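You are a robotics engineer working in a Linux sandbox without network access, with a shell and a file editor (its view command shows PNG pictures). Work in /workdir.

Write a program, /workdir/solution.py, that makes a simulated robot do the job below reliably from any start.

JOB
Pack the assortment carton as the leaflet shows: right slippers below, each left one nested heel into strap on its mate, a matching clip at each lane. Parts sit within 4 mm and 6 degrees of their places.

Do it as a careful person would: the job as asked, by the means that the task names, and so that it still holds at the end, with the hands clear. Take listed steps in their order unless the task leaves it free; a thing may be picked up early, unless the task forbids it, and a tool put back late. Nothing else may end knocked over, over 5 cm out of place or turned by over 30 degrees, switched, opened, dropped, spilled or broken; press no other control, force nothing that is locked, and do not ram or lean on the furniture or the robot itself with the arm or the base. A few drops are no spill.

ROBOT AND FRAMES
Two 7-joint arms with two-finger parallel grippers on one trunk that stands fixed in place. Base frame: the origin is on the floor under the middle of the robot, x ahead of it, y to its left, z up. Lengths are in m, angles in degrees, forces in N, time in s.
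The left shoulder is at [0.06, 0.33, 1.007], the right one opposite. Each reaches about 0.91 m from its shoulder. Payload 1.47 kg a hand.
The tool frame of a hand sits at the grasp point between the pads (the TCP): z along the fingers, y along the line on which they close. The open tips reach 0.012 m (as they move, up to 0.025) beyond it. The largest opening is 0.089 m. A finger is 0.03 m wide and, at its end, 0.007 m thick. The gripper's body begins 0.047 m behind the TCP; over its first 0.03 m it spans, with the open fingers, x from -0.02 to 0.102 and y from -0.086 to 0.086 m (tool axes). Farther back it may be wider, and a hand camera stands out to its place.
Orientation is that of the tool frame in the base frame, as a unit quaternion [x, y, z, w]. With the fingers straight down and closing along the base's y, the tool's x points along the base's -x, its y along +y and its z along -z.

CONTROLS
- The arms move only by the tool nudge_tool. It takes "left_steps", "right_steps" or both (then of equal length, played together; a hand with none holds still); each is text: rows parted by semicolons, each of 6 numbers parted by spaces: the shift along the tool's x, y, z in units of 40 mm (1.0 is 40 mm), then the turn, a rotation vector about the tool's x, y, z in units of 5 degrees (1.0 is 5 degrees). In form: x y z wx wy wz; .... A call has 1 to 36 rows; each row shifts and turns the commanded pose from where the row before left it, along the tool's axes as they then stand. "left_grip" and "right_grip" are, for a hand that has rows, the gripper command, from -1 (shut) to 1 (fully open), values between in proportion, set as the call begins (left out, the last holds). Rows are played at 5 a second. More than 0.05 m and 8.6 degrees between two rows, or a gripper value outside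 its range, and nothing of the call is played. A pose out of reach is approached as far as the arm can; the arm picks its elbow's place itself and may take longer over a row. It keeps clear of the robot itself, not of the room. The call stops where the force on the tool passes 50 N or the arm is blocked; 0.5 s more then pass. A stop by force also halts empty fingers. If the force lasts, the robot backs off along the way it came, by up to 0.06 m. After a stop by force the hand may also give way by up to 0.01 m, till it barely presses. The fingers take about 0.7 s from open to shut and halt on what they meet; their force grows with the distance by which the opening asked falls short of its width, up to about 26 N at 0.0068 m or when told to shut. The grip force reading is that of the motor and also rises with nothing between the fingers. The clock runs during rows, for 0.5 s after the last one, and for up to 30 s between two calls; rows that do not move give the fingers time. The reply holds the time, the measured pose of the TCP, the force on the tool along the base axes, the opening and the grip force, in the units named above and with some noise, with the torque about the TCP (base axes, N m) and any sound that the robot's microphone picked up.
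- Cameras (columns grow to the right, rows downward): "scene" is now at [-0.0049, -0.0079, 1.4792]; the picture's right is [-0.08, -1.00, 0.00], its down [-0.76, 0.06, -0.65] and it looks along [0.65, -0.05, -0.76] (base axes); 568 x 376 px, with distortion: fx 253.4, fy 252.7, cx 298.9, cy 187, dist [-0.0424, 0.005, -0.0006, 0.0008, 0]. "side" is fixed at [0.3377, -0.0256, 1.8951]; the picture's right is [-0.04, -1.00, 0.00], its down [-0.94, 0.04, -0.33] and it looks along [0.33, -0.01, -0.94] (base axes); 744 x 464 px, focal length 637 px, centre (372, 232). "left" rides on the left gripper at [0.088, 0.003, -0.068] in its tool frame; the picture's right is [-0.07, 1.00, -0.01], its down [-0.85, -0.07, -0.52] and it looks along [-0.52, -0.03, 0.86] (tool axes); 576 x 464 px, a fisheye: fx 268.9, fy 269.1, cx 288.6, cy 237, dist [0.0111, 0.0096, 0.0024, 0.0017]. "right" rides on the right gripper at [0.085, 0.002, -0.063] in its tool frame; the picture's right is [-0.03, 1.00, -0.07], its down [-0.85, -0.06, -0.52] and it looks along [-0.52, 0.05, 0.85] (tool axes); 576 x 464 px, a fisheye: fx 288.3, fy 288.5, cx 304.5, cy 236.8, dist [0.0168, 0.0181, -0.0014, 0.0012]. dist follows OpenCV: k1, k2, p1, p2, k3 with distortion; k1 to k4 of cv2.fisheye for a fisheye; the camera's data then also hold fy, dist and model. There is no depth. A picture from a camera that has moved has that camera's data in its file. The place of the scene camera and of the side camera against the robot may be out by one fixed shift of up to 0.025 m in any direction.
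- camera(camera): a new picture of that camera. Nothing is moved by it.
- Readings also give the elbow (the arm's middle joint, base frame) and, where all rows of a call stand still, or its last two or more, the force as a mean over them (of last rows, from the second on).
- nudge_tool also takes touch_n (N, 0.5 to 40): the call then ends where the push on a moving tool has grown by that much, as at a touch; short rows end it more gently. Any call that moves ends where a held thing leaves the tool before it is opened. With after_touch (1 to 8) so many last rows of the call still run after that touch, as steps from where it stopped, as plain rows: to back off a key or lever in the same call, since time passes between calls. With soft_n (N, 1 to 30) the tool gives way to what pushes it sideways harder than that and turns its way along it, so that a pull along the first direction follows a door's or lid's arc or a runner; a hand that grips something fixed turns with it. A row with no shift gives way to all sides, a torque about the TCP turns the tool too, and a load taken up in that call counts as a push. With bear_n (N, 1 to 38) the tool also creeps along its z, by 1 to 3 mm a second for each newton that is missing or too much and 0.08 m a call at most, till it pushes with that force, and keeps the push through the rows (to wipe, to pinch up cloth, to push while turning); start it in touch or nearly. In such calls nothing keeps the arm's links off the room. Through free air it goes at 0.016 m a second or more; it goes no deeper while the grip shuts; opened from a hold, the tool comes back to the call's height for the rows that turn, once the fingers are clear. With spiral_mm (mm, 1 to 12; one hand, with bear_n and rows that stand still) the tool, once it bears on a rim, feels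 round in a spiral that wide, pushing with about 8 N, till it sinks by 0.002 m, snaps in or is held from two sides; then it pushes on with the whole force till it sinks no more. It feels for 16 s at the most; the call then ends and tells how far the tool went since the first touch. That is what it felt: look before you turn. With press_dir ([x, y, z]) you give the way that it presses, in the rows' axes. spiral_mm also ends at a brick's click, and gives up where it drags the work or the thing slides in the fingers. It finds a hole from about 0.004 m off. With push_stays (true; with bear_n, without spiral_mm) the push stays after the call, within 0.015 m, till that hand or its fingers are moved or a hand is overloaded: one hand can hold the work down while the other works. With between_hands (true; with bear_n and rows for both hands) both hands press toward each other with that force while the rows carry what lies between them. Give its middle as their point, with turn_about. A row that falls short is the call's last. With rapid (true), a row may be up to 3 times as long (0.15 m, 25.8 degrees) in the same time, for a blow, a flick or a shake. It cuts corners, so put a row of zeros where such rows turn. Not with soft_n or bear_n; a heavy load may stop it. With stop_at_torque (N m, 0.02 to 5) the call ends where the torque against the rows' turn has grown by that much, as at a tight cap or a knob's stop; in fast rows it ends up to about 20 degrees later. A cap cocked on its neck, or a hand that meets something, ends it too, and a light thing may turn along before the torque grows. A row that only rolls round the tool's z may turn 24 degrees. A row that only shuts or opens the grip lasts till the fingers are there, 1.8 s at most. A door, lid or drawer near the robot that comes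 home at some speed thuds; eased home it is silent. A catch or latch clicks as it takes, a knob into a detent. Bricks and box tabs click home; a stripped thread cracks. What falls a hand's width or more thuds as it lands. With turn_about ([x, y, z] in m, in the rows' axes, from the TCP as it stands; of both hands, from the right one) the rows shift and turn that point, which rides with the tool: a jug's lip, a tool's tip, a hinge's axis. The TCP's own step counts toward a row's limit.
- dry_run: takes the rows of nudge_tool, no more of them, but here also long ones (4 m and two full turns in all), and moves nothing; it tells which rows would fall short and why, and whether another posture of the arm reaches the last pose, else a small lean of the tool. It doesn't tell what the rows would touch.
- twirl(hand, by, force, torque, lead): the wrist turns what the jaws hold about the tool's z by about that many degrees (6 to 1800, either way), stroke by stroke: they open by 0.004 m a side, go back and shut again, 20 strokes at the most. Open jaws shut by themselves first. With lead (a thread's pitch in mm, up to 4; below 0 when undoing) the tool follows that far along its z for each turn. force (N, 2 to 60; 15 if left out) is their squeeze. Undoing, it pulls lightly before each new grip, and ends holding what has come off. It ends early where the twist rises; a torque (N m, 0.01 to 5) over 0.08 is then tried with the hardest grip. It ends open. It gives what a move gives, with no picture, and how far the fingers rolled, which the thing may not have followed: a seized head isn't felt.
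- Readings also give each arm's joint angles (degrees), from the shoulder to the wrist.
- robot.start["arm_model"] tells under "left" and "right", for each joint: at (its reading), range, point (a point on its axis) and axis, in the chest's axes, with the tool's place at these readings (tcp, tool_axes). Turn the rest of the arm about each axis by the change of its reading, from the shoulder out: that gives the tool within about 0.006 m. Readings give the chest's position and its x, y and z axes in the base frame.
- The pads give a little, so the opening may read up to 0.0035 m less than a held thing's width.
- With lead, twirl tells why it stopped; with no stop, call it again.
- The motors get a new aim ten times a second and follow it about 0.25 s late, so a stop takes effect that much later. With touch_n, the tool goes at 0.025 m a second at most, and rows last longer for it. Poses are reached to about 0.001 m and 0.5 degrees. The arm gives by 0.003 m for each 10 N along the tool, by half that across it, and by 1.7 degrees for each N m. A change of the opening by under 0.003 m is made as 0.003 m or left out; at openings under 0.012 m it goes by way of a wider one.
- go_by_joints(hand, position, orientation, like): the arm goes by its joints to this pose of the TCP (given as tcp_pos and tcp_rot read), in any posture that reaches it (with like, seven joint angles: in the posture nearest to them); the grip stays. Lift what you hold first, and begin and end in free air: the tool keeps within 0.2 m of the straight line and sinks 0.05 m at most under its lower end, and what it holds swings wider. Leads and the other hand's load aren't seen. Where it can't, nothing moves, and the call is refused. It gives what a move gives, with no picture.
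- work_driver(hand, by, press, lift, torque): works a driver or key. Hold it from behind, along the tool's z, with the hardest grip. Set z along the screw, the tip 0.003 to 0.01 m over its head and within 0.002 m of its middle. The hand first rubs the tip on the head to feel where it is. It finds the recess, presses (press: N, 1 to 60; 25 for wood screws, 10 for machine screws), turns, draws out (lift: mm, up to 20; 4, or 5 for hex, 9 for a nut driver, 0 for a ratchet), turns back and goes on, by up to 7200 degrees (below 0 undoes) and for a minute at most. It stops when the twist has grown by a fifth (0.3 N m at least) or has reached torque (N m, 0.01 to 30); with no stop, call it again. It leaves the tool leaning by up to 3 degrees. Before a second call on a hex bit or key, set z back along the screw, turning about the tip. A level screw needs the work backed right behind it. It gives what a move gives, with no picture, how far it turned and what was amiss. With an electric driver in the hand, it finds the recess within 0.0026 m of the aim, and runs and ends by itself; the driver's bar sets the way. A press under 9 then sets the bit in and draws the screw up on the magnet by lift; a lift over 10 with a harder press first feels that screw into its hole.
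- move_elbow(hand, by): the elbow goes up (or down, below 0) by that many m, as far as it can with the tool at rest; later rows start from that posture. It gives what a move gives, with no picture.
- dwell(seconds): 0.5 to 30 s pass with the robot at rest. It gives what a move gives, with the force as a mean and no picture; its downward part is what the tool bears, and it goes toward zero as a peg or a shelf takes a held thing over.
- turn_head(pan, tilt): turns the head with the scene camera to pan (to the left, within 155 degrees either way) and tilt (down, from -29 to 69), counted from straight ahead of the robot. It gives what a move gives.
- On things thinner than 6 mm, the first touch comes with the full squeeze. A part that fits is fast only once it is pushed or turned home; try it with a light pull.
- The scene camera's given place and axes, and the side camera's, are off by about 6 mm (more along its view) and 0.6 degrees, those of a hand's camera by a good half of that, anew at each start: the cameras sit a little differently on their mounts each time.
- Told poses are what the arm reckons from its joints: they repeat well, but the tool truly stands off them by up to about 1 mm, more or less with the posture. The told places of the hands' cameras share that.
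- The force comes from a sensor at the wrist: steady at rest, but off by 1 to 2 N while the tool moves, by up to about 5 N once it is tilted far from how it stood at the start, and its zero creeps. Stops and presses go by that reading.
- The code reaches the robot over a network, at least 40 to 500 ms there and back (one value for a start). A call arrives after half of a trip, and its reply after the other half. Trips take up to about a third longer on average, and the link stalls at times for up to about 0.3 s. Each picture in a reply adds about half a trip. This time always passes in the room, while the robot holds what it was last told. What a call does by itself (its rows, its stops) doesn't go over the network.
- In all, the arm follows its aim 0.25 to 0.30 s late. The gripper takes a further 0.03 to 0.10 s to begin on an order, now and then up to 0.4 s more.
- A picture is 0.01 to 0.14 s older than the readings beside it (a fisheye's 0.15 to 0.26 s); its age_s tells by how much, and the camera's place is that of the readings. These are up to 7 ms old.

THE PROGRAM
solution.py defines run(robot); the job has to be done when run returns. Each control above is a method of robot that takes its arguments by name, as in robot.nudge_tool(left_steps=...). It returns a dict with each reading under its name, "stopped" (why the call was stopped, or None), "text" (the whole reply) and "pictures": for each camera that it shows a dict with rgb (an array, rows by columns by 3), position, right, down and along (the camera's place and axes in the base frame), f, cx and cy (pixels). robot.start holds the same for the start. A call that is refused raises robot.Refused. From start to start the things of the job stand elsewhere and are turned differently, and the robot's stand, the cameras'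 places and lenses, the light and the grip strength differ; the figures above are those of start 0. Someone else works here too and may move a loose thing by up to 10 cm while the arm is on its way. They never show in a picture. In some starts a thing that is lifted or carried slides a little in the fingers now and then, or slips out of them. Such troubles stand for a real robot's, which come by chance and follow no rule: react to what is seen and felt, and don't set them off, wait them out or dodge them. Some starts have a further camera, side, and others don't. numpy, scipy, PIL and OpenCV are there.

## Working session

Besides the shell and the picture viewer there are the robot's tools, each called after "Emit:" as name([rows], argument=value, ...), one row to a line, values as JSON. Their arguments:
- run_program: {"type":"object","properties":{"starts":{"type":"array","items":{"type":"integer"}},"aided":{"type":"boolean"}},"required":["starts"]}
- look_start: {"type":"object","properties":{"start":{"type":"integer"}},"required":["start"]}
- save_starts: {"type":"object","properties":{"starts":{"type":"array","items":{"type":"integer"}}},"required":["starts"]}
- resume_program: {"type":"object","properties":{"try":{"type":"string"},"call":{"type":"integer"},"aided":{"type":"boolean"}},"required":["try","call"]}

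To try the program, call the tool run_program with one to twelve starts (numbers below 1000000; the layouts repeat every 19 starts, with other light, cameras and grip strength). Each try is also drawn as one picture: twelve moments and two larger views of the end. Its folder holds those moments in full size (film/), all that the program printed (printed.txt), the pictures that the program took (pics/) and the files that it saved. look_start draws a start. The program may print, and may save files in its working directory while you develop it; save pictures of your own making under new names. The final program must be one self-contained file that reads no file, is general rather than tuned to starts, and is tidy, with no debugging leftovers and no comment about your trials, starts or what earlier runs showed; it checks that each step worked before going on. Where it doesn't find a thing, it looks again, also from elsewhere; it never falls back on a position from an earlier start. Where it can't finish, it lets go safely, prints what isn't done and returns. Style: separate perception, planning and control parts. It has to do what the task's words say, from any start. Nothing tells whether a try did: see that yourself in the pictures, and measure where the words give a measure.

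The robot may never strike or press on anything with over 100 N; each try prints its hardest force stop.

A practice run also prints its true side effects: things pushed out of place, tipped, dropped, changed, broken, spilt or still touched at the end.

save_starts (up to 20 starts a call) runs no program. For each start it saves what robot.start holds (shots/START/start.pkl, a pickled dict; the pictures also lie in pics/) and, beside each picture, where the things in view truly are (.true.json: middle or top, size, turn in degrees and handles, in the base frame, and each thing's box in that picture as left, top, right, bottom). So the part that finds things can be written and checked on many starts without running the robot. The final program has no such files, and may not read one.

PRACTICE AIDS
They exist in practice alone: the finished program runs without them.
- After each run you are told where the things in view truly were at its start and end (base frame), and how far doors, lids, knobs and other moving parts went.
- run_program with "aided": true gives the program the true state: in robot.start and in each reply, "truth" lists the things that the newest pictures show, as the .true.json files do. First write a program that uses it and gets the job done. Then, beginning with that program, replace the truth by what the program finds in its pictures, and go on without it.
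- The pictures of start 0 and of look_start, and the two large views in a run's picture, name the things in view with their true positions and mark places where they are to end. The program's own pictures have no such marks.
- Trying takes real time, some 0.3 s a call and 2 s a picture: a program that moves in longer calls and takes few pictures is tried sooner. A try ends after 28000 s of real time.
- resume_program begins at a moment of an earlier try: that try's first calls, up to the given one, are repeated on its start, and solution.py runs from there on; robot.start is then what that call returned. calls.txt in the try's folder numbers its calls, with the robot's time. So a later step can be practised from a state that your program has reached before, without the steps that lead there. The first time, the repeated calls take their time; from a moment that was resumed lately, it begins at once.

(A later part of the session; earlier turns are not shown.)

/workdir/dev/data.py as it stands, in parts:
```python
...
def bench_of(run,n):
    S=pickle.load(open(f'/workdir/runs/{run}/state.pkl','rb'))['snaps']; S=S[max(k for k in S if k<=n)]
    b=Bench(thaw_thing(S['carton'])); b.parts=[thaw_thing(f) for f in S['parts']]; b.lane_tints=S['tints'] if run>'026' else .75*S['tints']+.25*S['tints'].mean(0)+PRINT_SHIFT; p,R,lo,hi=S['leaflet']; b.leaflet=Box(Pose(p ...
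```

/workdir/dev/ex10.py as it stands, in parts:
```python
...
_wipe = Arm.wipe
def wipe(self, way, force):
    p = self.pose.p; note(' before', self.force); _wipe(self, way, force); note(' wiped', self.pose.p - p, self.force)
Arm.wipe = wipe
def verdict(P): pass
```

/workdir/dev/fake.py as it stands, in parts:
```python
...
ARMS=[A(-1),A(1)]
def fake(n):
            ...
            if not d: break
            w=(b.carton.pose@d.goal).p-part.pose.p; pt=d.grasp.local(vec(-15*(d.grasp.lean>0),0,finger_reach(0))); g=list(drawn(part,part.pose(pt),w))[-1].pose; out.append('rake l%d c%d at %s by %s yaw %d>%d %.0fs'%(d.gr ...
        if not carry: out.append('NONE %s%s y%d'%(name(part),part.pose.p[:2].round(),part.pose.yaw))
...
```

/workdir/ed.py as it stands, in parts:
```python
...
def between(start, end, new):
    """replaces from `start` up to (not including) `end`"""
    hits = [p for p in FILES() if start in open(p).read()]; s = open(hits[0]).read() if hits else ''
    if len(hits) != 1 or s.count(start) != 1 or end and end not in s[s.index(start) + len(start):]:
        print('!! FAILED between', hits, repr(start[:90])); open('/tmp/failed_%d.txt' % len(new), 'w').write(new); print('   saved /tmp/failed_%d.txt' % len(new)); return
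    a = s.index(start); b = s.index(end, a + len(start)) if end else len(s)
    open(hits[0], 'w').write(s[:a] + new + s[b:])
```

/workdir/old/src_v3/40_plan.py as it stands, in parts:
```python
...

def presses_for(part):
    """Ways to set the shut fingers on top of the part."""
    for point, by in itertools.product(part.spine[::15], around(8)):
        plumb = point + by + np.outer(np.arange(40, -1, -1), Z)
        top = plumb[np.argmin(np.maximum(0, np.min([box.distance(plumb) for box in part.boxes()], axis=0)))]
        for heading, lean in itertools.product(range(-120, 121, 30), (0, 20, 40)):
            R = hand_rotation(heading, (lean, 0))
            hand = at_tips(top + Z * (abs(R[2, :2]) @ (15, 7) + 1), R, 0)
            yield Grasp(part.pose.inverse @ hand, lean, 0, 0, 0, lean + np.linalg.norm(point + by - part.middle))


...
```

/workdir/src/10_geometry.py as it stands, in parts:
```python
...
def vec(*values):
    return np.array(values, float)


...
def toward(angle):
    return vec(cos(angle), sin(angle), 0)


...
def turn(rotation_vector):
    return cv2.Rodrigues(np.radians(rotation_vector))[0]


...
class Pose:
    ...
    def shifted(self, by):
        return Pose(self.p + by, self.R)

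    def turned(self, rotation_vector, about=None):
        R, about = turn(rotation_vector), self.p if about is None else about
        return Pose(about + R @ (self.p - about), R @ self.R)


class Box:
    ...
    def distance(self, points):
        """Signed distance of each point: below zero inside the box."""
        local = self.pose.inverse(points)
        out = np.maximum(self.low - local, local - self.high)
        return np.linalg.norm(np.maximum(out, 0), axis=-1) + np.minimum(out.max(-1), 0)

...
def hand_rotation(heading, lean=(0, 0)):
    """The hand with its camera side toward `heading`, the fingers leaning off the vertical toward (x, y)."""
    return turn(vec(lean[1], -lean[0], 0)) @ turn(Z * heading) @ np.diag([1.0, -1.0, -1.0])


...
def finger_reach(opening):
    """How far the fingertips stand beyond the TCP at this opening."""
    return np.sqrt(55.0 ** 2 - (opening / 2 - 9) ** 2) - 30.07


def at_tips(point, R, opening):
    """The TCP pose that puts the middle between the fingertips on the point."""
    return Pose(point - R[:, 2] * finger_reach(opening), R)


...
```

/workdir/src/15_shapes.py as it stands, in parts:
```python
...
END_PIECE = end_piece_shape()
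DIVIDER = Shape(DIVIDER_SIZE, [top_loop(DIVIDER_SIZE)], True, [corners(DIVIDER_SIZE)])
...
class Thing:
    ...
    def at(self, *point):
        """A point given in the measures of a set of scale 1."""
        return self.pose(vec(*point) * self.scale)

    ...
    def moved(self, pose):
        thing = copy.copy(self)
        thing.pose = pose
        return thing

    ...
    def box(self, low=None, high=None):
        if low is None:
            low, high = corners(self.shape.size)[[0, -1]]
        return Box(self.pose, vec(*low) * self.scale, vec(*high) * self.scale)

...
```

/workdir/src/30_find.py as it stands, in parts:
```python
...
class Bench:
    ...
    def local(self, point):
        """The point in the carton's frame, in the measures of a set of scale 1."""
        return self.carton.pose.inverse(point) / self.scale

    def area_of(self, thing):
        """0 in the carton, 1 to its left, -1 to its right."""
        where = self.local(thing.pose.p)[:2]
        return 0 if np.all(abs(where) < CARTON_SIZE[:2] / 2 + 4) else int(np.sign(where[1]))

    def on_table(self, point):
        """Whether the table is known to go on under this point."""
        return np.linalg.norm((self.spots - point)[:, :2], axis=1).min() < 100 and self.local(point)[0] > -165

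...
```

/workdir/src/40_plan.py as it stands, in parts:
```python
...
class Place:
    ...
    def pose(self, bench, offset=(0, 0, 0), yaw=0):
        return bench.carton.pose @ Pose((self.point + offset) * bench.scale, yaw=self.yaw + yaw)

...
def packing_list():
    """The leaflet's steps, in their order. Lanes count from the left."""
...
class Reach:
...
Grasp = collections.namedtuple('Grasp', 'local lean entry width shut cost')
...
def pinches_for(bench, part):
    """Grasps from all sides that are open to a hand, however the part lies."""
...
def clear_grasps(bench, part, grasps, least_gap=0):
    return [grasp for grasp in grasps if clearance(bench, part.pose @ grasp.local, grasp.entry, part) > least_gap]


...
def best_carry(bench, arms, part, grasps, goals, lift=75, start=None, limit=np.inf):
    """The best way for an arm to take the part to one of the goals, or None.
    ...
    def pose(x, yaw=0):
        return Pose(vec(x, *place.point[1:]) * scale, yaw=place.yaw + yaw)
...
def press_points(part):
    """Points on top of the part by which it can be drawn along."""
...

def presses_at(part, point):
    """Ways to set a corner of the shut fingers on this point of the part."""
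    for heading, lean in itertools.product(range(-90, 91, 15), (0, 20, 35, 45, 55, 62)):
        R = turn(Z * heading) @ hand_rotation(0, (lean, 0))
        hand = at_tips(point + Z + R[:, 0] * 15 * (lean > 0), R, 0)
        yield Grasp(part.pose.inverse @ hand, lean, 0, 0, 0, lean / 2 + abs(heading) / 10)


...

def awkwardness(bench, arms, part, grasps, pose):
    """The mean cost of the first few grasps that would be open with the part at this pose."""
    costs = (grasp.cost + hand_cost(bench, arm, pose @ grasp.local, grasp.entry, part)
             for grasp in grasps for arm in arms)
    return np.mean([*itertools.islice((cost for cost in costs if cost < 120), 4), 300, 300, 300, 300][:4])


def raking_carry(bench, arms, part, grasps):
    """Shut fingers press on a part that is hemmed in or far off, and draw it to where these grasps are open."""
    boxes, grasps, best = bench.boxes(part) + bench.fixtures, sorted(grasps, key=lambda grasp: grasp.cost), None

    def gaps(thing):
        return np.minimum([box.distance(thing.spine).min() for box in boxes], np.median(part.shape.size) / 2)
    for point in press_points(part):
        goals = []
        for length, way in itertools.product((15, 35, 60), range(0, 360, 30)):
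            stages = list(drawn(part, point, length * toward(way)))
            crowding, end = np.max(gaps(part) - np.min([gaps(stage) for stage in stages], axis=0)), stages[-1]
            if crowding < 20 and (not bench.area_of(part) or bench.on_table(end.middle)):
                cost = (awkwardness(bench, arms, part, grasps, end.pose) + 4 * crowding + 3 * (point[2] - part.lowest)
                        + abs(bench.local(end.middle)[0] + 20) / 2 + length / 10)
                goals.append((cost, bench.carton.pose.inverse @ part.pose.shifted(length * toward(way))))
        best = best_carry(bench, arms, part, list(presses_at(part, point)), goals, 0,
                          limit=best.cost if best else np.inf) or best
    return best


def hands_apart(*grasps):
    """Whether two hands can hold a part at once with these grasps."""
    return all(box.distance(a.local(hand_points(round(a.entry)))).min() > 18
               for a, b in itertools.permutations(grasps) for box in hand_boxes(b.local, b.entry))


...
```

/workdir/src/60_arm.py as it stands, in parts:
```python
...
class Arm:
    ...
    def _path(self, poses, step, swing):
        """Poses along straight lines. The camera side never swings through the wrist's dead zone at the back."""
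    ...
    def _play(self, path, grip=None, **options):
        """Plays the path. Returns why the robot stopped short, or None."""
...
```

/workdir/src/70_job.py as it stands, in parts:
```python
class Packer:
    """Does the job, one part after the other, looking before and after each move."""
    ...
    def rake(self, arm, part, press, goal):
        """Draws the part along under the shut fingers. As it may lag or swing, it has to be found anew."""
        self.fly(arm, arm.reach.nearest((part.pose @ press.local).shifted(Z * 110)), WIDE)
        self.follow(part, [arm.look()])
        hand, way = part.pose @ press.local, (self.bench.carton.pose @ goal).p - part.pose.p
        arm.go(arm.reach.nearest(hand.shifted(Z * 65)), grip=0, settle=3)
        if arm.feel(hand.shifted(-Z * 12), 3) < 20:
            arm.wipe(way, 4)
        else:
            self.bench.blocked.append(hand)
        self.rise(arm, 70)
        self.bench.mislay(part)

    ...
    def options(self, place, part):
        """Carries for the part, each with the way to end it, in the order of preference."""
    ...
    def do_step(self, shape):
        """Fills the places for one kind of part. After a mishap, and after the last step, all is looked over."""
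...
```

```bash
cd /workdir && for s in 2 11 18 6; do ./seg 029_start$s 55 200 150 | grep "==\|rake\|felt\|before\|wiped\|confirm\|awk\|STOP\|TEXT\|TROUB"; done
```

```text
55|114 == right-white [254 -249 23] y-33
55|114 rake l55 c300 [-0 31 40] [-60 0 0] expect [212 -258 23] y-1
61|144 felt [9 -0.2 -6.1] [-0.3 -0.2 0 ] 1 True
61|144 before [0.4 0.2 0.4]
62|149 wiped [-59.3 -3.1 -2.4] [2.5 0.4 4 ]
77|198 confirm right-white 0.76 [200 -258 23] [-0 -0 1] y-29 T[-0.2 -0.8 0.3] y0.1 t0 3
77|198 awk 49.35313984532872
77|198 == right-white [200 -258 23] y-29
77|198 rake l35 c190 [-0 64 15] [-52 -30 0] expect [176 -297 23] y-7
82|235 felt [6.1 -0.7 -7.6] [0 -0.1 0.4] 1 True
82|235 before [0.4 0.2 0.2]
83|239 wiped [-52.5 -31 -0.6] [1.3 0.6 3.6]
98|290 confirm right-white 0.76 [153 -296 23] [-0 -0 1] y-30 T[-0.6 -1.4 0.3] y0.5 t0 3
98|290 awk 29.56069144626069
55|116 == right-blue [261 -384 23] y-36
55|116 rake l55 c294 [-0 29 38] [-60 -0 0] expect [215 -392 23] y-5
61|146 felt [9.2 -0.4 -4.9] [0.1 0.3 0.1] 1 True
61|146 before [0.3 0.3 0.3]
62|150 wiped [-57.7 0.4 -2.3] [2.3 0.2 3.1]
77|201 confirm right-blue 0.62 [206 -390 23] [0 0 1] y-30 T[-0.9 -1.8 0.4] y-0.2 t0 2
77|201 awk 44.52952208250369
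77|201 == right-blue [206 -390 23] y-30
77|201 rake l35 c186 [0 61 15] [-52 -30 0] expect [177 -430 23] y-8
82|237 felt [6.9 -0.7 -7.9] [0.1 -0.1 -0.1] 1 True
82|237 before [0.1 0 0.8]
83|242 wiped [-51.7 -29.5 -0.6] [0.8 2.1 4.6]
98|294 confirm right-blue 0.71 [158 -428 23] [-0 0 1] y-27 T[-0.8 -1.6 0.4] y0.3 t0 2
98|294 awk 26.9946671268155
55|123 == right-white [265 -321 23] y-46
55|123 rake l55 c304 [-0 30 39] [-60 0 0] expect [218 -333 23] y-20
61|154 felt [8.2 -0.2 -6.3] [-0.1 0 0.2] 1 True
61|154 before [-0.6 -0.3 1 ]
62|159 wiped [-59 -1 -1.4] [1.7 -0.2 4.3]
77|211 confirm right-white 0.81 [210 -327 23] [-0 0 1] y-44 T[0.1 -1.3 0.5] y0.2 t0 3
77|211 awk 300.0
77|211 == right-white [210 -327 23] y-44
77|211 rake l45 c193 [-0 62 15] [-60 0 0] expect [179 -346 23] y-15
82|247 felt [10.3 0.3 -8.9] [0 -0.1 0 ] 1 True
82|247 before [-0.4 0.1 1.4]
83|252 wiped [-61.6 0.9 -3.1] [1.4 0.3 3.4]
98|304 confirm right-white 0.80 [165 -345 23] [0 -0 1] y-27 T[-1 -1.2 0.5] y0.0 t0 3
98|304 awk 26.296558268666914
55|122 == right-blue [158 347 23] y-162
55|122 rake l35 c189 [0 -51 15] [0 60 0] expect [141 403 23] y-171
60|151 felt [6.5 0.4 -7.8] [-0.1 0.2 0.1] 1 True
60|151 before [-0.8 1.1 -0.4]
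61|155 wiped [1.9 58.8 -1.5] [0.3 -0.7 3.5]
76|208 confirm right-blue 0.76 [153 407 23] [0 -0 1] y-159 T[-0.9 -0.9 0.6] y0.5 t0 2
76|208 awk 300.0
76|208 == right-blue [153 407 23] y-159
76|208 rake l35 c181 [0 -51 15] [-30 52 0] expect [119 455 23] y-155
81|244 felt [6.1 -0.4 -8.8] [-0.2 -0.1 0 ] 1 True
81|244 before [-0.9 1.1 0.1]
82|249 wiped [-28.3 50.2 -1.9] [1.2 -1 3.4]
97|301 confirm right-blue 0.75 [121 450 23] [0 0 1] y-158 T[-0.2 -0.5 0.6] y-0.2 t0 2
97|301 awk 44.83567981140963
```

```bash
cd /workdir && cat > /tmp/e.py <<'E'
import sys; sys.path.insert(0,'/workdir'); from ed import *
between('def presses_at(part, point):','def awkwardness(','''def presses_for(part):
    """Ways to set a corner of the shut fingers on the part, best low down."""
    for point, heading, lean in itertools.product(press_points(part), range(-90, 91, 15), (0, 20, 35, 45, 55, 62)):
        R = turn(Z * heading) @ hand_rotation(0, (lean, 0))
        hand = at_tips(point + Z + R[:, 0] * 15 * (lean > 0), R, 0)
        cost = lean / 2 + abs(heading) / 10 + (point[2] - part.lowest) + np.linalg.norm(point - part.middle) / 10
        yield Grasp(part.pose.inverse @ hand, lean, 0, 0, 0, cost)


''')
between('def raking_carry(','def hands_apart(','''def raking_carry(bench, arms, part, grasps):
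    """Shut fingers press on a part that is hemmed in or far off, and draw it to where these grasps are open."""
    boxes, grasps, goals = bench.boxes(part) + bench.fixtures, sorted(grasps, key=lambda grasp: grasp.cost), []

    def gaps(thing):
        return np.minimum([box.distance(thing.spine).min() for box in boxes], np.median(part.shape.size) / 2)
    for length, way, swing in itertools.product((15, 35, 60, 90), range(0, 360, 30), (0, -25, 25)):
        stages = [part.moved(part.pose.turned(Z * swing * share, part.middle).shifted(length * share * toward(way)))
                  for share in (0.25, 0.5, 0.75, 1)]
        crowding, end = np.max(gaps(part) - np.min([gaps(stage) for stage in stages], axis=0)), stages[-1]
        if crowding < 20 and (not bench.area_of(part) or bench.on_table(end.middle)):
            cost = (awkwardness(bench, arms, part, grasps, end.pose) + 4 * crowding + abs(swing) + length / 10
                    + abs(bench.local(end.middle)[0] + 20) / 3)
            goals.append((cost, bench.carton.pose.inverse @ end.pose))
    return best_carry(bench, arms, part, list(presses_for(part)), goals, 0)


''')
sub('''        hand, way = part.pose @ press.local, (self.bench.carton.pose @ goal).p - part.pose.p
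''','''        hand = part.pose @ press.local
''')
sub("arm.wipe(way, 4)","arm.wipe((self.bench.carton.pose @ goal @ press.local).shifted(arm.pose.p - hand.p), 4)")
sub('''    def wipe(self, way, force):
        """Moves along the way while it bears down with this force."""
        self._play([self.pose] * 3 + self._path((self.pose.shifted(way),), 4, 3), bear_n=force,
                   press_dir=(-self.pose.R[2]).tolist(), touch_n=force + 12)
''','''    def wipe(self, pose, force):
        """Moves toward the pose while it bears down with this force."""
        self._play([self.pose] * 3 + self._path((pose,), 4, 2), bear_n=force, press_dir=(-self.pose.R[2]).tolist(),
                   touch_n=force + 12)
''')
s=open('/workdir/dev/fake.py').read()
a=s.index("w=(b.carton.pose@d.goal)"); b=s.index("out.append('rake")
s=s[:a]+"g=b.carton.pose@d.goal; w=g.p-part.pose.p; pt=d.grasp.local(vec(-15*(d.grasp.lean>0),0,finger_reach(0))); "+s[b:]
open('/workdir/dev/fake.py','w').write(s)
E
python /tmp/e.py; cd dev && python fake.py 1 2 6 11 13 18 && python t9.py 1 piece pieceIn div side down clip clipup clipend; cat > /tmp/t.py <<'E'
import sys; sys.path.insert(0,'/workdir/dev')
from fake import *
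for run,n in (('027_start114',231),('027_start115',370),('027_start115',348),('027_start112',80)):
    b=bench_of(run,n); part=[p for p in b.parts if p.pose.tilt>45][0]; b.spots+=[b.carton.at(40,y,0) for y in (190,220,250)]
    P=Packer.__new__(Packer); P.bench,P.arms,P.places=b,ARMS,packing_list(); t0=time.time()
    c,put=next((o for o in P.options(P.places[3 if part.shape is DIVIDER and '114' in run else 2 if part.shape is DIVIDER else 0],part) if o[0]),(None,None))
    print(run,n,c and (put and put.__name__,c.arm.side,c.cost,c.grasp.lean,(b.carton.pose@c.goal).p-part.pose.p,c.goal.yaw,bool(c.onward),c.grasp.local.p),'%.0fs'%(time.time()-t0))
E
python /tmp/t.py
```

```text
1|0.983|rake l20 c143 at [ -0. -49.  15.] by [-35.   0.] yaw -45>-19 2s|T30/60|T0/18
2|1.028|piece l0 c145|rake l45 c143 at [  0. -18.  15.] by [-78. -45.] yaw -33>-33 2s|T40/48|T25/29
6|1.007|T30/50|rake l35 c152 at [  0. -18.  15.] by [-35.   0.] yaw -162>173 2s|T30/38|T20/23|T5/18
11|0.972|T35/62|rake l45 c153 at [ -0. -18.  15.] by [-78. -45.] yaw -35>-9 2s|T25/43|T10/17
13|1.041|T35/45|rake l35 c124 at [  0. -52.  16.] by [-78. -45.] yaw -32>-32 2s|T30/38|T10/23|T5/18
18|1.003|rake l35 c140 at [ -0. -50.  15.] by [-90.   0.] yaw -46>-46 2s|T45/60|S45/80
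piece | 8s | rake[-90.   0.] w0 l0 t90 c138 | put_eH45 w45 l0 t45 c67 | rake[-90.   0.] w0 l0 t90 c162 | rake[-18.  40.] w0 l20 t90 c109 | rake[-29. -42.] w0 l20 t90 c116 | rake[-52. -30.] w0 l20 t90 c167 | rake[ -8. -13.] w0 l0 t90 c101 | rake[ 30. -18.] w0 l35 t90 c184 | lay_a w47 l14 t90 c475
pieceIn | 3s | lay_a w47 l0 t90 c223 | lay_a w45 l0 t90 c316 | rake[-15.   0.] w0 l0 t90 c25 | put_eH-30 w46 l0 t45 c60 | put_eH45 w45 l0 t45 c58 | put_eH45 w47 l30 t45 c140 | put_eH0 w46 l0 t45 c51 | put_eH45 w45 l15 t45 c84 | put_eH45 w46 l0 t45 c47 | put_eH45 w46 l0 t45 c55
div | 2s | rake[-34.  63.] w0 l20 t90 c127 | put_dH-45 w56 l0 t45 c54 | put_dH-45 w57 l0 t45 c51 | put_dH-45 w56 l0 t45 c82 | put_dH-45 w57 l0 t45 c53 | put_dH-45 w56 l0 t45 c51 | put_dH45 w58 l0 t45 c52 | lay_a w57 l0 t90 c318 | put_dH-45 w59 l0 t45 c67 | put_dH-45 w57 l0 t45 c60
side | 5s | lay_a w16 l14 t50 c117 | rake[-60.   0.] w0 l20 t90 c105 | lay_a w43 l0 t50 c90 | lay_a w16 l0 t50 c93 | lay_a w41 l0 t50 c107 | rake[  0. -60.] w0 l0 t90 c79 | lay_a w17 l0 t50 c98 | lay_a w42 l0 t50 c98 | lay_a w43 l0 t50 c79 | lay_a w16 l0 t50 c111
down | 4s | lay_a w58 l3 t162 c326 | lay_a w57 l56 t40 c154 | lay_a w59 l12 t162 c335 | lay_a w58 l18 t162 c340 | lay_a w58 l3 t162 c315 | lay_a w62 l3 t162 c310 | lay_a w54 l42 t59 c154 | lay_a w57 l56 t40 c113 | lay_a w57 l56 t40 c108 | lay_a w56 l56 t40 c112
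clip | 2s | lay_a w32 l30 t0 c68 | lay_a w25 l0 t90 c132 | lay_a w25 l0 t90 c182 | lay_a w31 l30 t0 c84 | lay_a w25 l0 t90 c137 | lay_a w31 l0 t90 c135 | lay_a w31 l0 t90 c148 | lay_a w31 l59 t0 c62 | lay_a w24 l0 t90 c139 | lay_a w25 l0 t90 c170
clipup | 4s | lay_a w31 l29 t90 c195 | lay_a w32 l0 t180 c300 | lay_a w32 l30 t90 c200 | lay_a w9 l0 t179 c300 | lay_a w32 l30 t90 c188 | lay_a w31 l29 t90 c190 | lay_a w31 l0 t180 c300 | lay_a w32 l29 t90 c184 | lay_a w31 l29 t90 c204 | lay_a w33 l29 t90 c178
clipend | 2s | put_c w9 l50 t0 c66 | lay_a w25 l30 t90 c179 | lay_a w25 l29 t90 c181 | put_c w10 l50 t0 c69 | put_c w9 l50 t0 c68 | lay_a w25 l29 t90 c176 | lay_a w24 l29 t90 c185 | lay_a w9 l59 t0 c84 | put_c w10 l50 t0 c70 | lay_a w25 l0 t90 c263
027_start114 231 (None, 'left', np.float64(21.0534038461852), 0, array([ -0., -15.,   0.]), np.float64(173.41031714171996), False, array([-0. , 26.2, 28.4])) 8sTraceback (most recent call last):
  File "/tmp/t.py", line 4, in <module>
    b=bench_of(run,n); part=[p for p in b.parts if p.pose.tilt>45][0]; b.spots+=[b.carton.at(40,y,0) for y in (190,220,250)]
                            ~~~~~~~~~~~~~~~~~~~~~~~~~~~~~~~~~~~~~~^^^
IndexError: list index out of range
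```

```bash
cd /workdir && cat > /tmp/t.py <<'E'
import sys; sys.path.insert(0,'/workdir/dev')
from fake import *
for run,n in (('027_start114',231),('027_start115',370),('027_start115',348),('027_start112',80)):
    b=bench_of(run,n); part=[p for p in b.parts+b.missing if p.pose.tilt>45][0]; b.spots+=[b.carton.at(40,y,0) for y in (190,220,250)]
    if n==348: part.pose=part.pose.shifted(b.carton.at(44,189,21)-part.middle)
    P=Packer.__new__(Packer); P.bench,P.arms,P.places=b,ARMS,packing_list(); t0=time.time()
    G=list(pinches_for(b,part)); print(len(G),[(g.local.p.round().tolist(),round(g.lean)) for g in clear_grasps(b,part,G)][:4], b.local(part.middle))
    c,put=next((o for o in P.options(P.places[3 if part.shape is DIVIDER and '114' in run else 2 if part.shape is DIVIDER else 0],part) if o[0]),(None,None))
    print(run,n,c and (put and put.__name__,c.arm.side,round(c.cost),c.grasp.lean,(b.carton.pose@c.goal).p-part.pose.p,round(c.goal.yaw),bool(c.onward),c.grasp.local.p),'%.0fs'%(time.time()-t0))
E
python /tmp/t.py
```

```text
200 [([-38.0, 12.0, 28.0], 30), ([-36.0, 16.0, 28.0], 30), ([-36.0, 16.0, 28.0], 30), ([-41.0, 13.0, 28.0], 15)] [  3.4 100.4  52. ]
027_start114 231 (None, 'left', 21, 0, array([ -0., -15.,   0.]), 173, False, array([-0. , 26.2, 28.4])) 9s
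0 [] [ 46.3 186.6  12.8]
027_start115 370 (None, 'right', 365, 20, array([-15.,  -0.,   0.]), -178, False, array([102.8,  24.7,  45.8])) 6s
222 [([115.0, 12.0, 28.0], 30), ([118.0, 16.0, 28.0], 30), ([112.0, 13.0, 28.0], 15), ([113.0, 18.0, 28.0], 15)] [ 44. 189.  21.]
027_start115 348 (None, 'left', 118, 0, array([-30.3,  17.5,   0. ]), 0, False, array([ 0.1, 26.1, 29.5])) 14s
56 [([-5.0, -20.0, 23.0], 15), ([-5.0, -20.0, 23.0], 15), ([-0.0, -20.0, 23.0], 0), ([-0.0, -17.0, 23.0], 0)] [ 29.  -13.   11.6]
027_start112 80 ('put_end_piece', 'right', 68, np.float64(1.4787793334710982e-06), array([-105.5,  133.9,  118.5]), -37, True, array([-94.3, -16.7,  22.8])) 2s
```

```bash
cd /workdir && cat > /tmp/e.py <<'E'
import sys; sys.path.insert(0,'/workdir'); from ed import *
sub('''            cost = (awkwardness(bench, arms, part, grasps, end.pose) + 4 * crowding + abs(swing) + length / 10
                    + abs(bench.local(end.middle)[0] + 20) / 3)
''','''            room = min(box.distance(end.spine).min() for box in bench.boxes(part)) - half
            cost = (awkwardness(bench, arms, part, grasps, end.pose) * (1.4 - min(room, 30) / 75) + 4 * crowding
                    + abs(swing) + length / 10 + abs(bench.local(end.middle)[0] + 20) / 3)
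''')
sub('''
    def gaps(thing):
        return np.minimum([box.distance(thing.spine).min() for box in boxes], np.median(part.shape.size) / 2)
''','''    half = np.median(part.shape.size) / 2

    def gaps(thing):
        return np.minimum([box.distance(thing.spine).min() for box in boxes], half)
''')
E
python /tmp/e.py; python /tmp/t.py | grep start; (cd dev; python fake.py 1 2 6 11 13 18); cat > dev/sabA.py <<'E'
CHANCE = {END_PIECE: .5, DIVIDER: .6}
def pack(P):
    P.do_step(END_PIECE); P.do_step(DIVIDER)
Packer.pack = pack
_verdict = verdict
def verdict(P): P.places = P.places[:5]; _verdict(P)
_leave = Packer.leave
def leave(P): P.places = P.places[:5]; _leave(P)
Packer.leave = leave
E
./build dev "dev/sab.py dev/sabA.py"
```

```text
027_start114 231 (None, 'left', 25, 0, array([ -0., -15.,   0.]), 173, False, array([-0. , 26.2, 28.4])) 8s
027_start115 370 (None, 'right', 444, 20, array([-52.,  30.,   0.]), -178, False, array([102.8,  24.7,  45.8])) 6s
027_start115 348 (None, 'left', 121, 0, array([-30.3,  17.5,   0. ]), 0, False, array([ 0.1, 26.1, 29.5])) 13s
027_start112 80 ('put_end_piece', 'right', 68, np.float64(1.4787793334710982e-06), array([-105.5,  133.9,  118.5]), -37, True, array([-94.3, -16.7,  22.8])) 2s
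1|0.983|rake l20 c152 at [ -0. -49.  15.] by [-35.   0.] yaw -45>-19 2s|T30/60|T0/18
2|1.028|piece l0 c145|rake l45 c143 at [  0. -18.  15.] by [-78. -45.] yaw -33>-33 2s|T40/48|T25/29
6|1.007|T30/50|rake l35 c164 at [  0. -18.  15.] by [-35.   0.] yaw -162>173 2s|T30/38|T20/23|T5/18
11|0.972|T35/62|rake l45 c159 at [ -0. -18.  15.] by [-78. -45.] yaw -35>-9 2s|T25/43|T10/17
13|1.041|T35/45|rake l35 c126 at [  0. -52.  16.] by [-78. -45.] yaw -32>-32 2s|T30/38|T10/23|T5/18
18|1.003|rake l35 c140 at [ -0. -50.  15.] by [-90.   0.] yaw -46>-46 2s|T45/60|S45/80
2291 solution.py
```

Emit:
run_program(starts=[116,117,118,119,120,121,122,123], aided=true)

```text
start 116: the program ran to its end; ended at 1011 s after 299 calls; force stops 0; side effects: none; picture: runs/030_start116/film.png
truly, at the start (base frame, m): slotted end piece middle [0.664, -0.294, 0.763], turned -6.0 degrees; slotted end piece middle [0.669, -0.353, 0.763], turned -6.0 degrees; card divider middle [0.734, 0.141, 0.774], turned 172.0 degrees; card divider middle [0.73, 0.114, 0.774], turned 172.0 degrees; card divider middle [0.711, 0.069, 0.769], turned 175.0 degrees; small pink right-foot slipper middle [0.507, -0.512, 0.763], turned -17.0 degrees; small pink left-foot slipper middle [0.774, 0.267, 0.763], turned -178.0 degrees; pink size clip middle [0.769, -0.398, 0.752], turned 11.0 degrees; small green right-foot slipper middle [0.706, -0.503, 0.763], turned 173.0 degrees; small green left-foot slipper middle [0.585, 0.276, 0.763], turned -14.0 degrees; green size clip middle [0.567, -0.396, 0.752], turned -20.0 degrees; small blue right-foot slipper middle [0.599, -0.505, 0.763], turned -179.0 degrees; small blue left-foot slipper middle [0.684, 0.285, 0.763], turned 171.0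 degrees; blue size clip middle [0.619, -0.402, 0.752], turned -174.0 degrees; small white right-foot slipper middle [0.925, -0.391, 0.763], turned -33.0 degrees; small white left-foot slipper middle [0.88, 0.245, 0.763], turned 13.0 degrees
truly, at the end (base frame, m): slotted end piece middle [0.666, -0.279, 0.764], turned -6.0 degrees; slotted end piece middle [0.824, -0.126, 0.767], turned -96.0 degrees; card divider middle [0.734, 0.141, 0.774], turned 172.0 degrees; card divider middle [0.73, 0.114, 0.774], turned 172.0 degrees; card divider middle [0.711, 0.069, 0.769], turned 175.0 degrees; small pink right-foot slipper middle [0.507, -0.512, 0.763], turned -17.0 degrees; small pink left-foot slipper middle [0.774, 0.267, 0.763], turned -178.0 degrees; pink size clip middle [0.769, -0.398, 0.752], turned 11.0 degrees; small green right-foot slipper middle [0.706, -0.503, 0.763], turned 173.0 degrees; small green left-foot slipper middle [0.585, 0.276, 0.763], turned -14.0 degrees; green size clip middle [0.567, -0.396, 0.752], turned -20.0 degrees; small blue right-foot slipper middle [0.599, -0.505, 0.763], turned -179.0 degrees; small blue left-foot slipper middle [0.684, 0.285, 0.763], turned 171.0 degrees; blue size clip middle [0.619, -0.402, 0.752], turned -174.0 degrees; small white right-foot slipper middle [0.925, -0.391, 0.763], turned -33.0 degrees; small white left-foot slipper middle [0.88, 0.245, 0.763], turned 13.0 degrees
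Stopped: the near end piece could not be brought into its place.
Not in place: near end piece, right divider, middle divider, left divider.

start 117: the program ran to its end; ended at 2142 s after 639 calls; force stops 0; side effects: none; picture: runs/030_start117/film.png
truly, at the start (base frame, m): slotted end piece middle [0.708, -0.299, 0.771], turned -7.0 degrees; slotted end piece middle [0.639, -0.34, 0.771], turned -2.0 degrees; card divider middle [0.745, 0.164, 0.781], turned -173.0 degrees; card divider middle [0.748, 0.138, 0.781], turned -173.0 degrees; card divider middle [0.751, 0.112, 0.781], turned -173.0 degrees; small pink right-foot slipper middle [0.61, -0.502, 0.771], turned 166.0 degrees; small pink left-foot slipper middle [0.778, 0.31, 0.771], turned 4.0 degrees; pink size clip middle [0.777, -0.41, 0.761], turned -177.0 degrees; small green right-foot slipper middle [0.809, -0.526, 0.771], turned -14.0 degrees; small green left-foot slipper middle [0.692, -0.497, 0.771], turned 167.0 degrees; green size clip middle [0.609, -0.394, 0.761], turned 152.0 degrees; small blue right-foot slipper middle [0.92, 0.28, 0.771], turned -177.0 degrees; small blue left-foot slipper middle [0.703, 0.289, 0.771], turned 4.0 degrees; blue size clip middle [0.691, -0.373, 0.761], turned -178.0 degrees; small white right-foot slipper middle [0.606, 0.262, 0.771], turned 154.0 degrees; small white left-foot slipper middle [0.511, -0.519, 0.771], turned -19.0 degrees
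truly, at the end (base frame, m): slotted end piece middle [0.557, -0.082, 0.775], turned 84.0 degrees; slotted end piece middle [0.809, -0.109, 0.775], turned -96.0 degrees; card divider middle [0.684, -0.096, 0.78], turned 174.0 degrees; card divider middle [0.642, -0.002, 0.791], turned 176.0 degrees; card divider middle [0.676, -0.168, 0.78], turned 174.0 degrees; small pink right-foot slipper middle [0.61, -0.502, 0.771], turned 166.0 degrees; small pink left-foot slipper middle [0.778, 0.31, 0.771], turned 4.0 degrees; pink size clip middle [0.777, -0.41, 0.761], turned -177.0 degrees; small green right-foot slipper middle [0.809, -0.526, 0.771], turned -14.0 degrees; small green left-foot slipper middle [0.692, -0.497, 0.771], turned 167.0 degrees; green size clip middle [0.609, -0.394, 0.761], turned 152.0 degrees; small blue right-foot slipper middle [0.92, 0.28, 0.771], turned -177.0 degrees; small blue left-foot slipper middle [0.703, 0.289, 0.771], turned 4.0 degrees; blue size clip middle [0.691, -0.373, 0.761], turned -178.0 degrees; small white right-foot slipper middle [0.606, 0.262, 0.771], turned 154.0 degrees; small white left-foot slipper middle [0.511, -0.519, 0.771], turned -19.0 degrees
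Stopped: the left divider could not be brought into its place.
Not in place: left divider.

start 118: the program ran to its end; ended at 1164 s after 404 calls; force stops 0; side effects: none; picture: runs/030_start118/film.png
truly, at the start (base frame, m): slotted end piece middle [0.666, -0.21, 0.768], turned 0.0 degrees; slotted end piece middle [0.658, -0.27, 0.768], turned 0.0 degrees; card divider middle [0.711, 0.243, 0.778], turned -166.0 degrees; card divider middle [0.718, 0.218, 0.778], turned -166.0 degrees; card divider middle [0.724, 0.192, 0.778], turned -166.0 degrees; small pink right-foot slipper middle [0.75, 0.373, 0.768], turned 166.0 degrees; small pink left-foot slipper middle [0.557, 0.359, 0.768], turned 12.0 degrees; pink size clip middle [0.553, -0.309, 0.757], turned 2.0 degrees; small green right-foot slipper middle [0.894, -0.395, 0.768], turned 25.0 degrees; small green left-foot slipper middle [0.766, -0.438, 0.768], turned -21.0 degrees; green size clip middle [0.648, -0.324, 0.757], turned 6.0 degrees; small blue right-foot slipper middle [0.929, 0.38, 0.768], turned 170.0 degrees; small blue left-foot slipper middle [0.556, -0.463, 0.768], turned 6.0 degrees; blue size clip middle [0.79, -0.336, 0.757], turned 29.0 degrees; small white right-foot slipper middle [0.655, -0.441, 0.768], turned 6.0 degrees; small white left-foot slipper middle [0.643, 0.372, 0.768], turned -14.0 degrees
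truly, at the end (base frame, m): slotted end piece middle [0.822, -0.029, 0.772], turned -91.0 degrees; slotted end piece middle [0.566, -0.026, 0.772], turned 89.0 degrees; card divider middle [0.695, 0.044, 0.777], turned -1.0 degrees; card divider middle [0.694, -0.027, 0.777], turned 179.0 degrees; card divider middle [0.693, -0.1, 0.777], turned 179.0 degrees; small pink right-foot slipper middle [0.75, 0.373, 0.768], turned 166.0 degrees; small pink left-foot slipper middle [0.557, 0.36, 0.768], turned 12.0 degrees; pink size clip middle [0.553, -0.309, 0.757], turned 2.0 degrees; small green right-foot slipper middle [0.894, -0.395, 0.768], turned 25.0 degrees; small green left-foot slipper middle [0.766, -0.438, 0.768], turned -21.0 degrees; green size clip middle [0.648, -0.324, 0.757], turned 6.0 degrees; small blue right-foot slipper middle [0.929, 0.38, 0.768], turned 170.0 degrees; small blue left-foot slipper middle [0.556, -0.463, 0.768], turned 6.0 degrees; blue size clip middle [0.79, -0.336, 0.757], turned 29.0 degrees; small white right-foot slipper middle [0.655, -0.441, 0.768], turned 6.0 degrees; small white left-foot slipper middle [0.643, 0.372, 0.768], turned -14.0 degrees
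The carton is packed.

start 119: the program ran to its end; ended at 567 s after 221 calls; force stops 0; side effects: none; picture: runs/030_start119/film.png
truly, at the start (base frame, m): slotted end piece middle [0.753, -0.175, 0.757], turned 1.0 degrees; slotted end piece middle [0.699, -0.217, 0.757], turned 2.0 degrees; card divider middle [0.639, 0.241, 0.767], turned -175.0 degrees; card divider middle [0.642, 0.214, 0.767], turned -175.0 degrees; card divider middle [0.644, 0.187, 0.767], turned -175.0 degrees; small pink right-foot slipper middle [0.614, 0.391, 0.757], turned -180.0 degrees; small pink left-foot slipper middle [0.701, 0.407, 0.757], turned 172.0 degrees; pink size clip middle [0.715, -0.276, 0.746], turned 33.0 degrees; small green right-foot slipper middle [0.67, -0.429, 0.757], turned -176.0 degrees; small green left-foot slipper middle [0.849, 0.397, 0.757], turned 39.0 degrees; green size clip middle [0.642, -0.296, 0.746], turned 22.0 degrees; small blue right-foot slipper middle [0.894, -0.392, 0.757], turned -10.0 degrees; small blue left-foot slipper middle [0.525, 0.384, 0.757], turned 11.0 degrees; blue size clip middle [0.576, -0.307, 0.746], turned 154.0 degrees; small white right-foot slipper middle [0.566, -0.402, 0.757], turned 8.0 degrees; small white left-foot slipper middle [0.783, -0.391, 0.757], turned -172.0 degrees
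truly, at the end (base frame, m): slotted end piece middle [0.814, 0.013, 0.761], turned -87.0 degrees; slotted end piece middle [0.555, -0.003, 0.761], turned 93.0 degrees; card divider middle [0.679, 0.079, 0.766], turned -176.0 degrees; card divider middle [0.684, 0.005, 0.766], turned -176.0 degrees; card divider middle [0.688, -0.069, 0.766], turned -176.0 degrees; small pink right-foot slipper middle [0.614, 0.391, 0.757], turned -180.0 degrees; small pink left-foot slipper middle [0.701, 0.407, 0.757], turned 172.0 degrees; pink size clip middle [0.715, -0.276, 0.746], turned 33.0 degrees; small green right-foot slipper middle [0.67, -0.429, 0.757], turned -176.0 degrees; small green left-foot slipper middle [0.849, 0.397, 0.757], turned 39.0 degrees; green size clip middle [0.642, -0.296, 0.746], turned 22.0 degrees; small blue right-foot slipper middle [0.894, -0.392, 0.757], turned -10.0 degrees; small blue left-foot slipper middle [0.525, 0.384, 0.757], turned 11.0 degrees; blue size clip middle [0.576, -0.307, 0.746], turned 154.0 degrees; small white right-foot slipper middle [0.566, -0.402, 0.757], turned 8.0 degrees; small white left-foot slipper middle [0.783, -0.391, 0.757], turned -172.0 degrees
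The carton is packed.

start 120: the program ran to its end; ended at 1301 s after 339 calls; force stops 0; side effects: lane end1 on the floor; picture: runs/030_start120/film.png
truly, at the start (base frame, m): slotted end piece middle [0.702, -0.337, 0.757], turned -12.0 degrees; slotted end piece middle [0.615, -0.368, 0.757], turned -14.0 degrees; card divider middle [0.729, 0.118, 0.767], turned 167.0 degrees; card divider middle [0.723, 0.091, 0.767], turned -13.0 degrees; card divider middle [0.717, 0.065, 0.767], turned 167.0 degrees; small pink right-foot slipper middle [0.601, 0.281, 0.757], turned -23.0 degrees; small pink left-foot slipper middle [0.714, -0.564, 0.757], turned -2.0 degrees; pink size clip middle [0.489, -0.305, 0.746], turned -15.0 degrees; small green right-foot slipper middle [0.808, -0.565, 0.757], turned -31.0 degrees; small green left-foot slipper middle [0.472, -0.55, 0.757], turned 172.0 degrees; green size clip middle [0.598, -0.45, 0.746], turned -19.0 degrees; small blue right-foot slipper middle [0.891, 0.192, 0.757], turned -162.0 degrees; small blue left-foot slipper middle [0.797, 0.231, 0.757], turned -9.0 degrees; blue size clip middle [0.699, -0.425, 0.746], turned -15.0 degrees; small white right-foot slipper middle [0.583, -0.552, 0.757], turned 12.0 degrees; small white left-foot slipper middle [0.701, 0.268, 0.757], turned -1.0 degrees
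truly, at the end (base frame, m): slotted end piece middle [0.806, -0.153, 0.761], turned -99.0 degrees; slotted end piece middle [0.56, 0.513, 0.017], turned -166.0 degrees; card divider middle [0.729, 0.118, 0.767], turned 167.0 degrees; card divider middle [0.723, 0.091, 0.767], turned -13.0 degrees; card divider middle [0.717, 0.065, 0.767], turned 167.0 degrees; small pink right-foot slipper middle [0.601, 0.281, 0.757], turned -23.0 degrees; small pink left-foot slipper middle [0.714, -0.564, 0.757], turned -2.0 degrees; pink size clip middle [0.489, -0.305, 0.746], turned -15.0 degrees; small green right-foot slipper middle [0.808, -0.565, 0.757], turned -31.0 degrees; small green left-foot slipper middle [0.472, -0.55, 0.757], turned 172.0 degrees; green size clip middle [0.598, -0.45, 0.746], turned -19.0 degrees; small blue right-foot slipper middle [0.891, 0.192, 0.757], turned -162.0 degrees; small blue left-foot slipper middle [0.797, 0.231, 0.757], turned -9.0 degrees; blue size clip middle [0.699, -0.425, 0.746], turned -15.0 degrees; small white right-foot slipper middle [0.583, -0.552, 0.757], turned 12.0 degrees; small white left-foot slipper middle [0.701, 0.268, 0.757], turned -1.0 degrees
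Stopped: the near end piece could not be brought into its place.
Not in place: near end piece, right divider, middle divider, left divider.

start 121: the program ran to its end; ended at 523 s after 198 calls; force stops 0; side effects: none; picture: runs/030_start121/film.png
truly, at the start (base frame, m): slotted end piece middle [0.684, -0.249, 0.759], turned -9.0 degrees; slotted end piece middle [0.649, -0.288, 0.759], turned -6.0 degrees; card divider middle [0.713, 0.207, 0.769], turned 170.0 degrees; card divider middle [0.708, 0.18, 0.769], turned 170.0 degrees; card divider middle [0.704, 0.153, 0.769], turned 170.0 degrees; small pink right-foot slipper middle [0.855, -0.492, 0.759], turned -176.0 degrees; small pink left-foot slipper middle [0.525, -0.489, 0.759], turned 162.0 degrees; pink size clip middle [0.711, -0.377, 0.748], turned 20.0 degrees; small green right-foot slipper middle [0.557, 0.354, 0.759], turned 179.0 degrees; small green left-foot slipper middle [0.722, -0.48, 0.759], turned -6.0 degrees; green size clip middle [0.847, -0.315, 0.748], turned -131.0 degrees; small blue right-foot slipper middle [0.906, 0.341, 0.759], turned -174.0 degrees; small blue left-foot slipper middle [0.763, 0.349, 0.759], turned -24.0 degrees; blue size clip middle [0.516, -0.351, 0.748], turned 165.0 degrees; small white right-foot slipper middle [0.637, -0.463, 0.759], turned -9.0 degrees; small white left-foot slipper middle [0.667, 0.34, 0.759], turned -5.0 degrees
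truly, at the end (base frame, m): slotted end piece middle [0.813, -0.065, 0.763], turned -93.0 degrees; slotted end piece middle [0.548, -0.049, 0.763], turned 87.0 degrees; card divider middle [0.684, 0.018, 0.768], turned 177.0 degrees; card divider middle [0.682, -0.058, 0.768], turned 177.0 degrees; card divider middle [0.677, -0.132, 0.768], turned 177.0 degrees; small pink right-foot slipper middle [0.855, -0.492, 0.759], turned -176.0 degrees; small pink left-foot slipper middle [0.525, -0.489, 0.759], turned 162.0 degrees; pink size clip middle [0.711, -0.377, 0.748], turned 20.0 degrees; small green right-foot slipper middle [0.557, 0.354, 0.759], turned 179.0 degrees; small green left-foot slipper middle [0.722, -0.48, 0.759], turned -6.0 degrees; green size clip middle [0.847, -0.315, 0.748], turned -131.0 degrees; small blue right-foot slipper middle [0.906, 0.341, 0.759], turned -174.0 degrees; small blue left-foot slipper middle [0.763, 0.349, 0.759], turned -24.0 degrees; blue size clip middle [0.516, -0.351, 0.748], turned 165.0 degrees; small white right-foot slipper middle [0.637, -0.463, 0.759], turned -9.0 degrees; small white left-foot slipper middle [0.667, 0.34, 0.759], turned -5.0 degrees
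The carton is packed.

start 122: the program ran to its end; ended at 605 s after 235 calls; force stops 0; side effects: none; picture: runs/030_start122/film.png
truly, at the start (base frame, m): slotted end piece middle [0.667, -0.274, 0.755], turned -2.0 degrees; slotted end piece middle [0.682, -0.333, 0.755], turned -10.0 degrees; card divider middle [0.727, 0.168, 0.766], turned -175.0 degrees; card divider middle [0.73, 0.14, 0.766], turned -175.0 degrees; card divider middle [0.732, 0.113, 0.766], turned -175.0 degrees; small pink right-foot slipper middle [0.598, 0.299, 0.755], turned -6.0 degrees; small pink left-foot slipper middle [0.618, -0.502, 0.755], turned -4.0 degrees; pink size clip middle [0.691, -0.368, 0.745], turned -9.0 degrees; small green right-foot slipper middle [0.887, -0.46, 0.755], turned -14.0 degrees; small green left-foot slipper middle [0.676, 0.297, 0.755], turned -6.0 degrees; green size clip middle [0.795, -0.411, 0.745], turned 178.0 degrees; small blue right-foot slipper middle [0.717, -0.504, 0.755], turned -16.0 degrees; small blue left-foot slipper middle [0.781, 0.296, 0.755], turned 172.0 degrees; blue size clip middle [0.561, -0.363, 0.745], turned 129.0 degrees; small white right-foot slipper middle [0.889, 0.27, 0.755], turned 174.0 degrees; small white left-foot slipper middle [0.534, -0.495, 0.755], turned 11.0 degrees
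truly, at the end (base frame, m): slotted end piece middle [0.816, -0.102, 0.759], turned -95.0 degrees; slotted end piece middle [0.552, -0.08, 0.759], turned 85.0 degrees; card divider middle [0.691, -0.017, 0.765], turned 175.0 degrees; card divider middle [0.685, -0.091, 0.765], turned 175.0 degrees; card divider middle [0.679, -0.166, 0.765], turned 175.0 degrees; small pink right-foot slipper middle [0.598, 0.299, 0.755], turned -6.0 degrees; small pink left-foot slipper middle [0.618, -0.502, 0.755], turned -4.0 degrees; pink size clip middle [0.691, -0.368, 0.745], turned -9.0 degrees; small green right-foot slipper middle [0.887, -0.46, 0.755], turned -14.0 degrees; small green left-foot slipper middle [0.676, 0.297, 0.755], turned -6.0 degrees; green size clip middle [0.795, -0.411, 0.745], turned 178.0 degrees; small blue right-foot slipper middle [0.717, -0.504, 0.755], turned -16.0 degrees; small blue left-foot slipper middle [0.781, 0.296, 0.755], turned 172.0 degrees; blue size clip middle [0.561, -0.363, 0.745], turned 129.0 degrees; small white right-foot slipper middle [0.889, 0.27, 0.755], turned 174.0 degrees; small white left-foot slipper middle [0.534, -0.495, 0.755], turned 11.0 degrees
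The carton is packed.

start 123: the program ran to its end; ended at 831 s after 299 calls; force stops 0; side effects: none; picture: runs/030_start123/film.png
truly, at the start (base frame, m): slotted end piece middle [0.642, -0.237, 0.761], turned -8.0 degrees; slotted end piece middle [0.634, -0.296, 0.761], turned -4.0 degrees; card divider middle [0.758, 0.197, 0.771], turned -176.0 degrees; card divider middle [0.76, 0.171, 0.771], turned -176.0 degrees; card divider middle [0.762, 0.145, 0.771], turned -176.0 degrees; small pink right-foot slipper middle [0.548, -0.484, 0.761], turned 164.0 degrees; small pink left-foot slipper middle [0.738, -0.468, 0.761], turned -13.0 degrees; pink size clip middle [0.634, -0.33, 0.751], turned 172.0 degrees; small green right-foot slipper middle [0.896, -0.336, 0.761], turned 18.0 degrees; small green left-foot slipper middle [0.551, 0.325, 0.761], turned -172.0 degrees; green size clip middle [0.692, -0.354, 0.751], turned 19.0 degrees; small blue right-foot slipper middle [0.722, 0.313, 0.761], turned -10.0 degrees; small blue left-foot slipper middle [0.638, -0.435, 0.761], turned 2.0 degrees; blue size clip middle [0.573, -0.335, 0.751], turned 174.0 degrees; small white right-foot slipper middle [0.86, 0.362, 0.761], turned 4.0 degrees; small white left-foot slipper middle [0.634, 0.316, 0.761], turned 16.0 degrees
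truly, at the end (base frame, m): slotted end piece middle [0.553, -0.042, 0.765], turned 89.0 degrees; slotted end piece middle [0.807, -0.045, 0.765], turned -91.0 degrees; card divider middle [0.681, 0.029, 0.77], turned 179.0 degrees; card divider middle [0.68, -0.044, 0.77], turned 179.0 degrees; card divider middle [0.679, -0.116, 0.77], turned 179.0 degrees; small pink right-foot slipper middle [0.548, -0.484, 0.761], turned 164.0 degrees; small pink left-foot slipper middle [0.738, -0.468, 0.761], turned -13.0 degrees; pink size clip middle [0.634, -0.33, 0.751], turned 172.0 degrees; small green right-foot slipper middle [0.896, -0.336, 0.761], turned 18.0 degrees; small green left-foot slipper middle [0.551, 0.325, 0.761], turned -172.0 degrees; green size clip middle [0.692, -0.354, 0.751], turned 19.0 degrees; small blue right-foot slipper middle [0.722, 0.313, 0.761], turned -10.0 degrees; small blue left-foot slipper middle [0.638, -0.435, 0.761], turned 2.0 degrees; blue size clip middle [0.573, -0.335, 0.751], turned 174.0 degrees; small white right-foot slipper middle [0.86, 0.362, 0.761], turned 4.0 degrees; small white left-foot slipper middle [0.634, 0.316, 0.761], turned 16.0 degrees
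The carton is packed.
```

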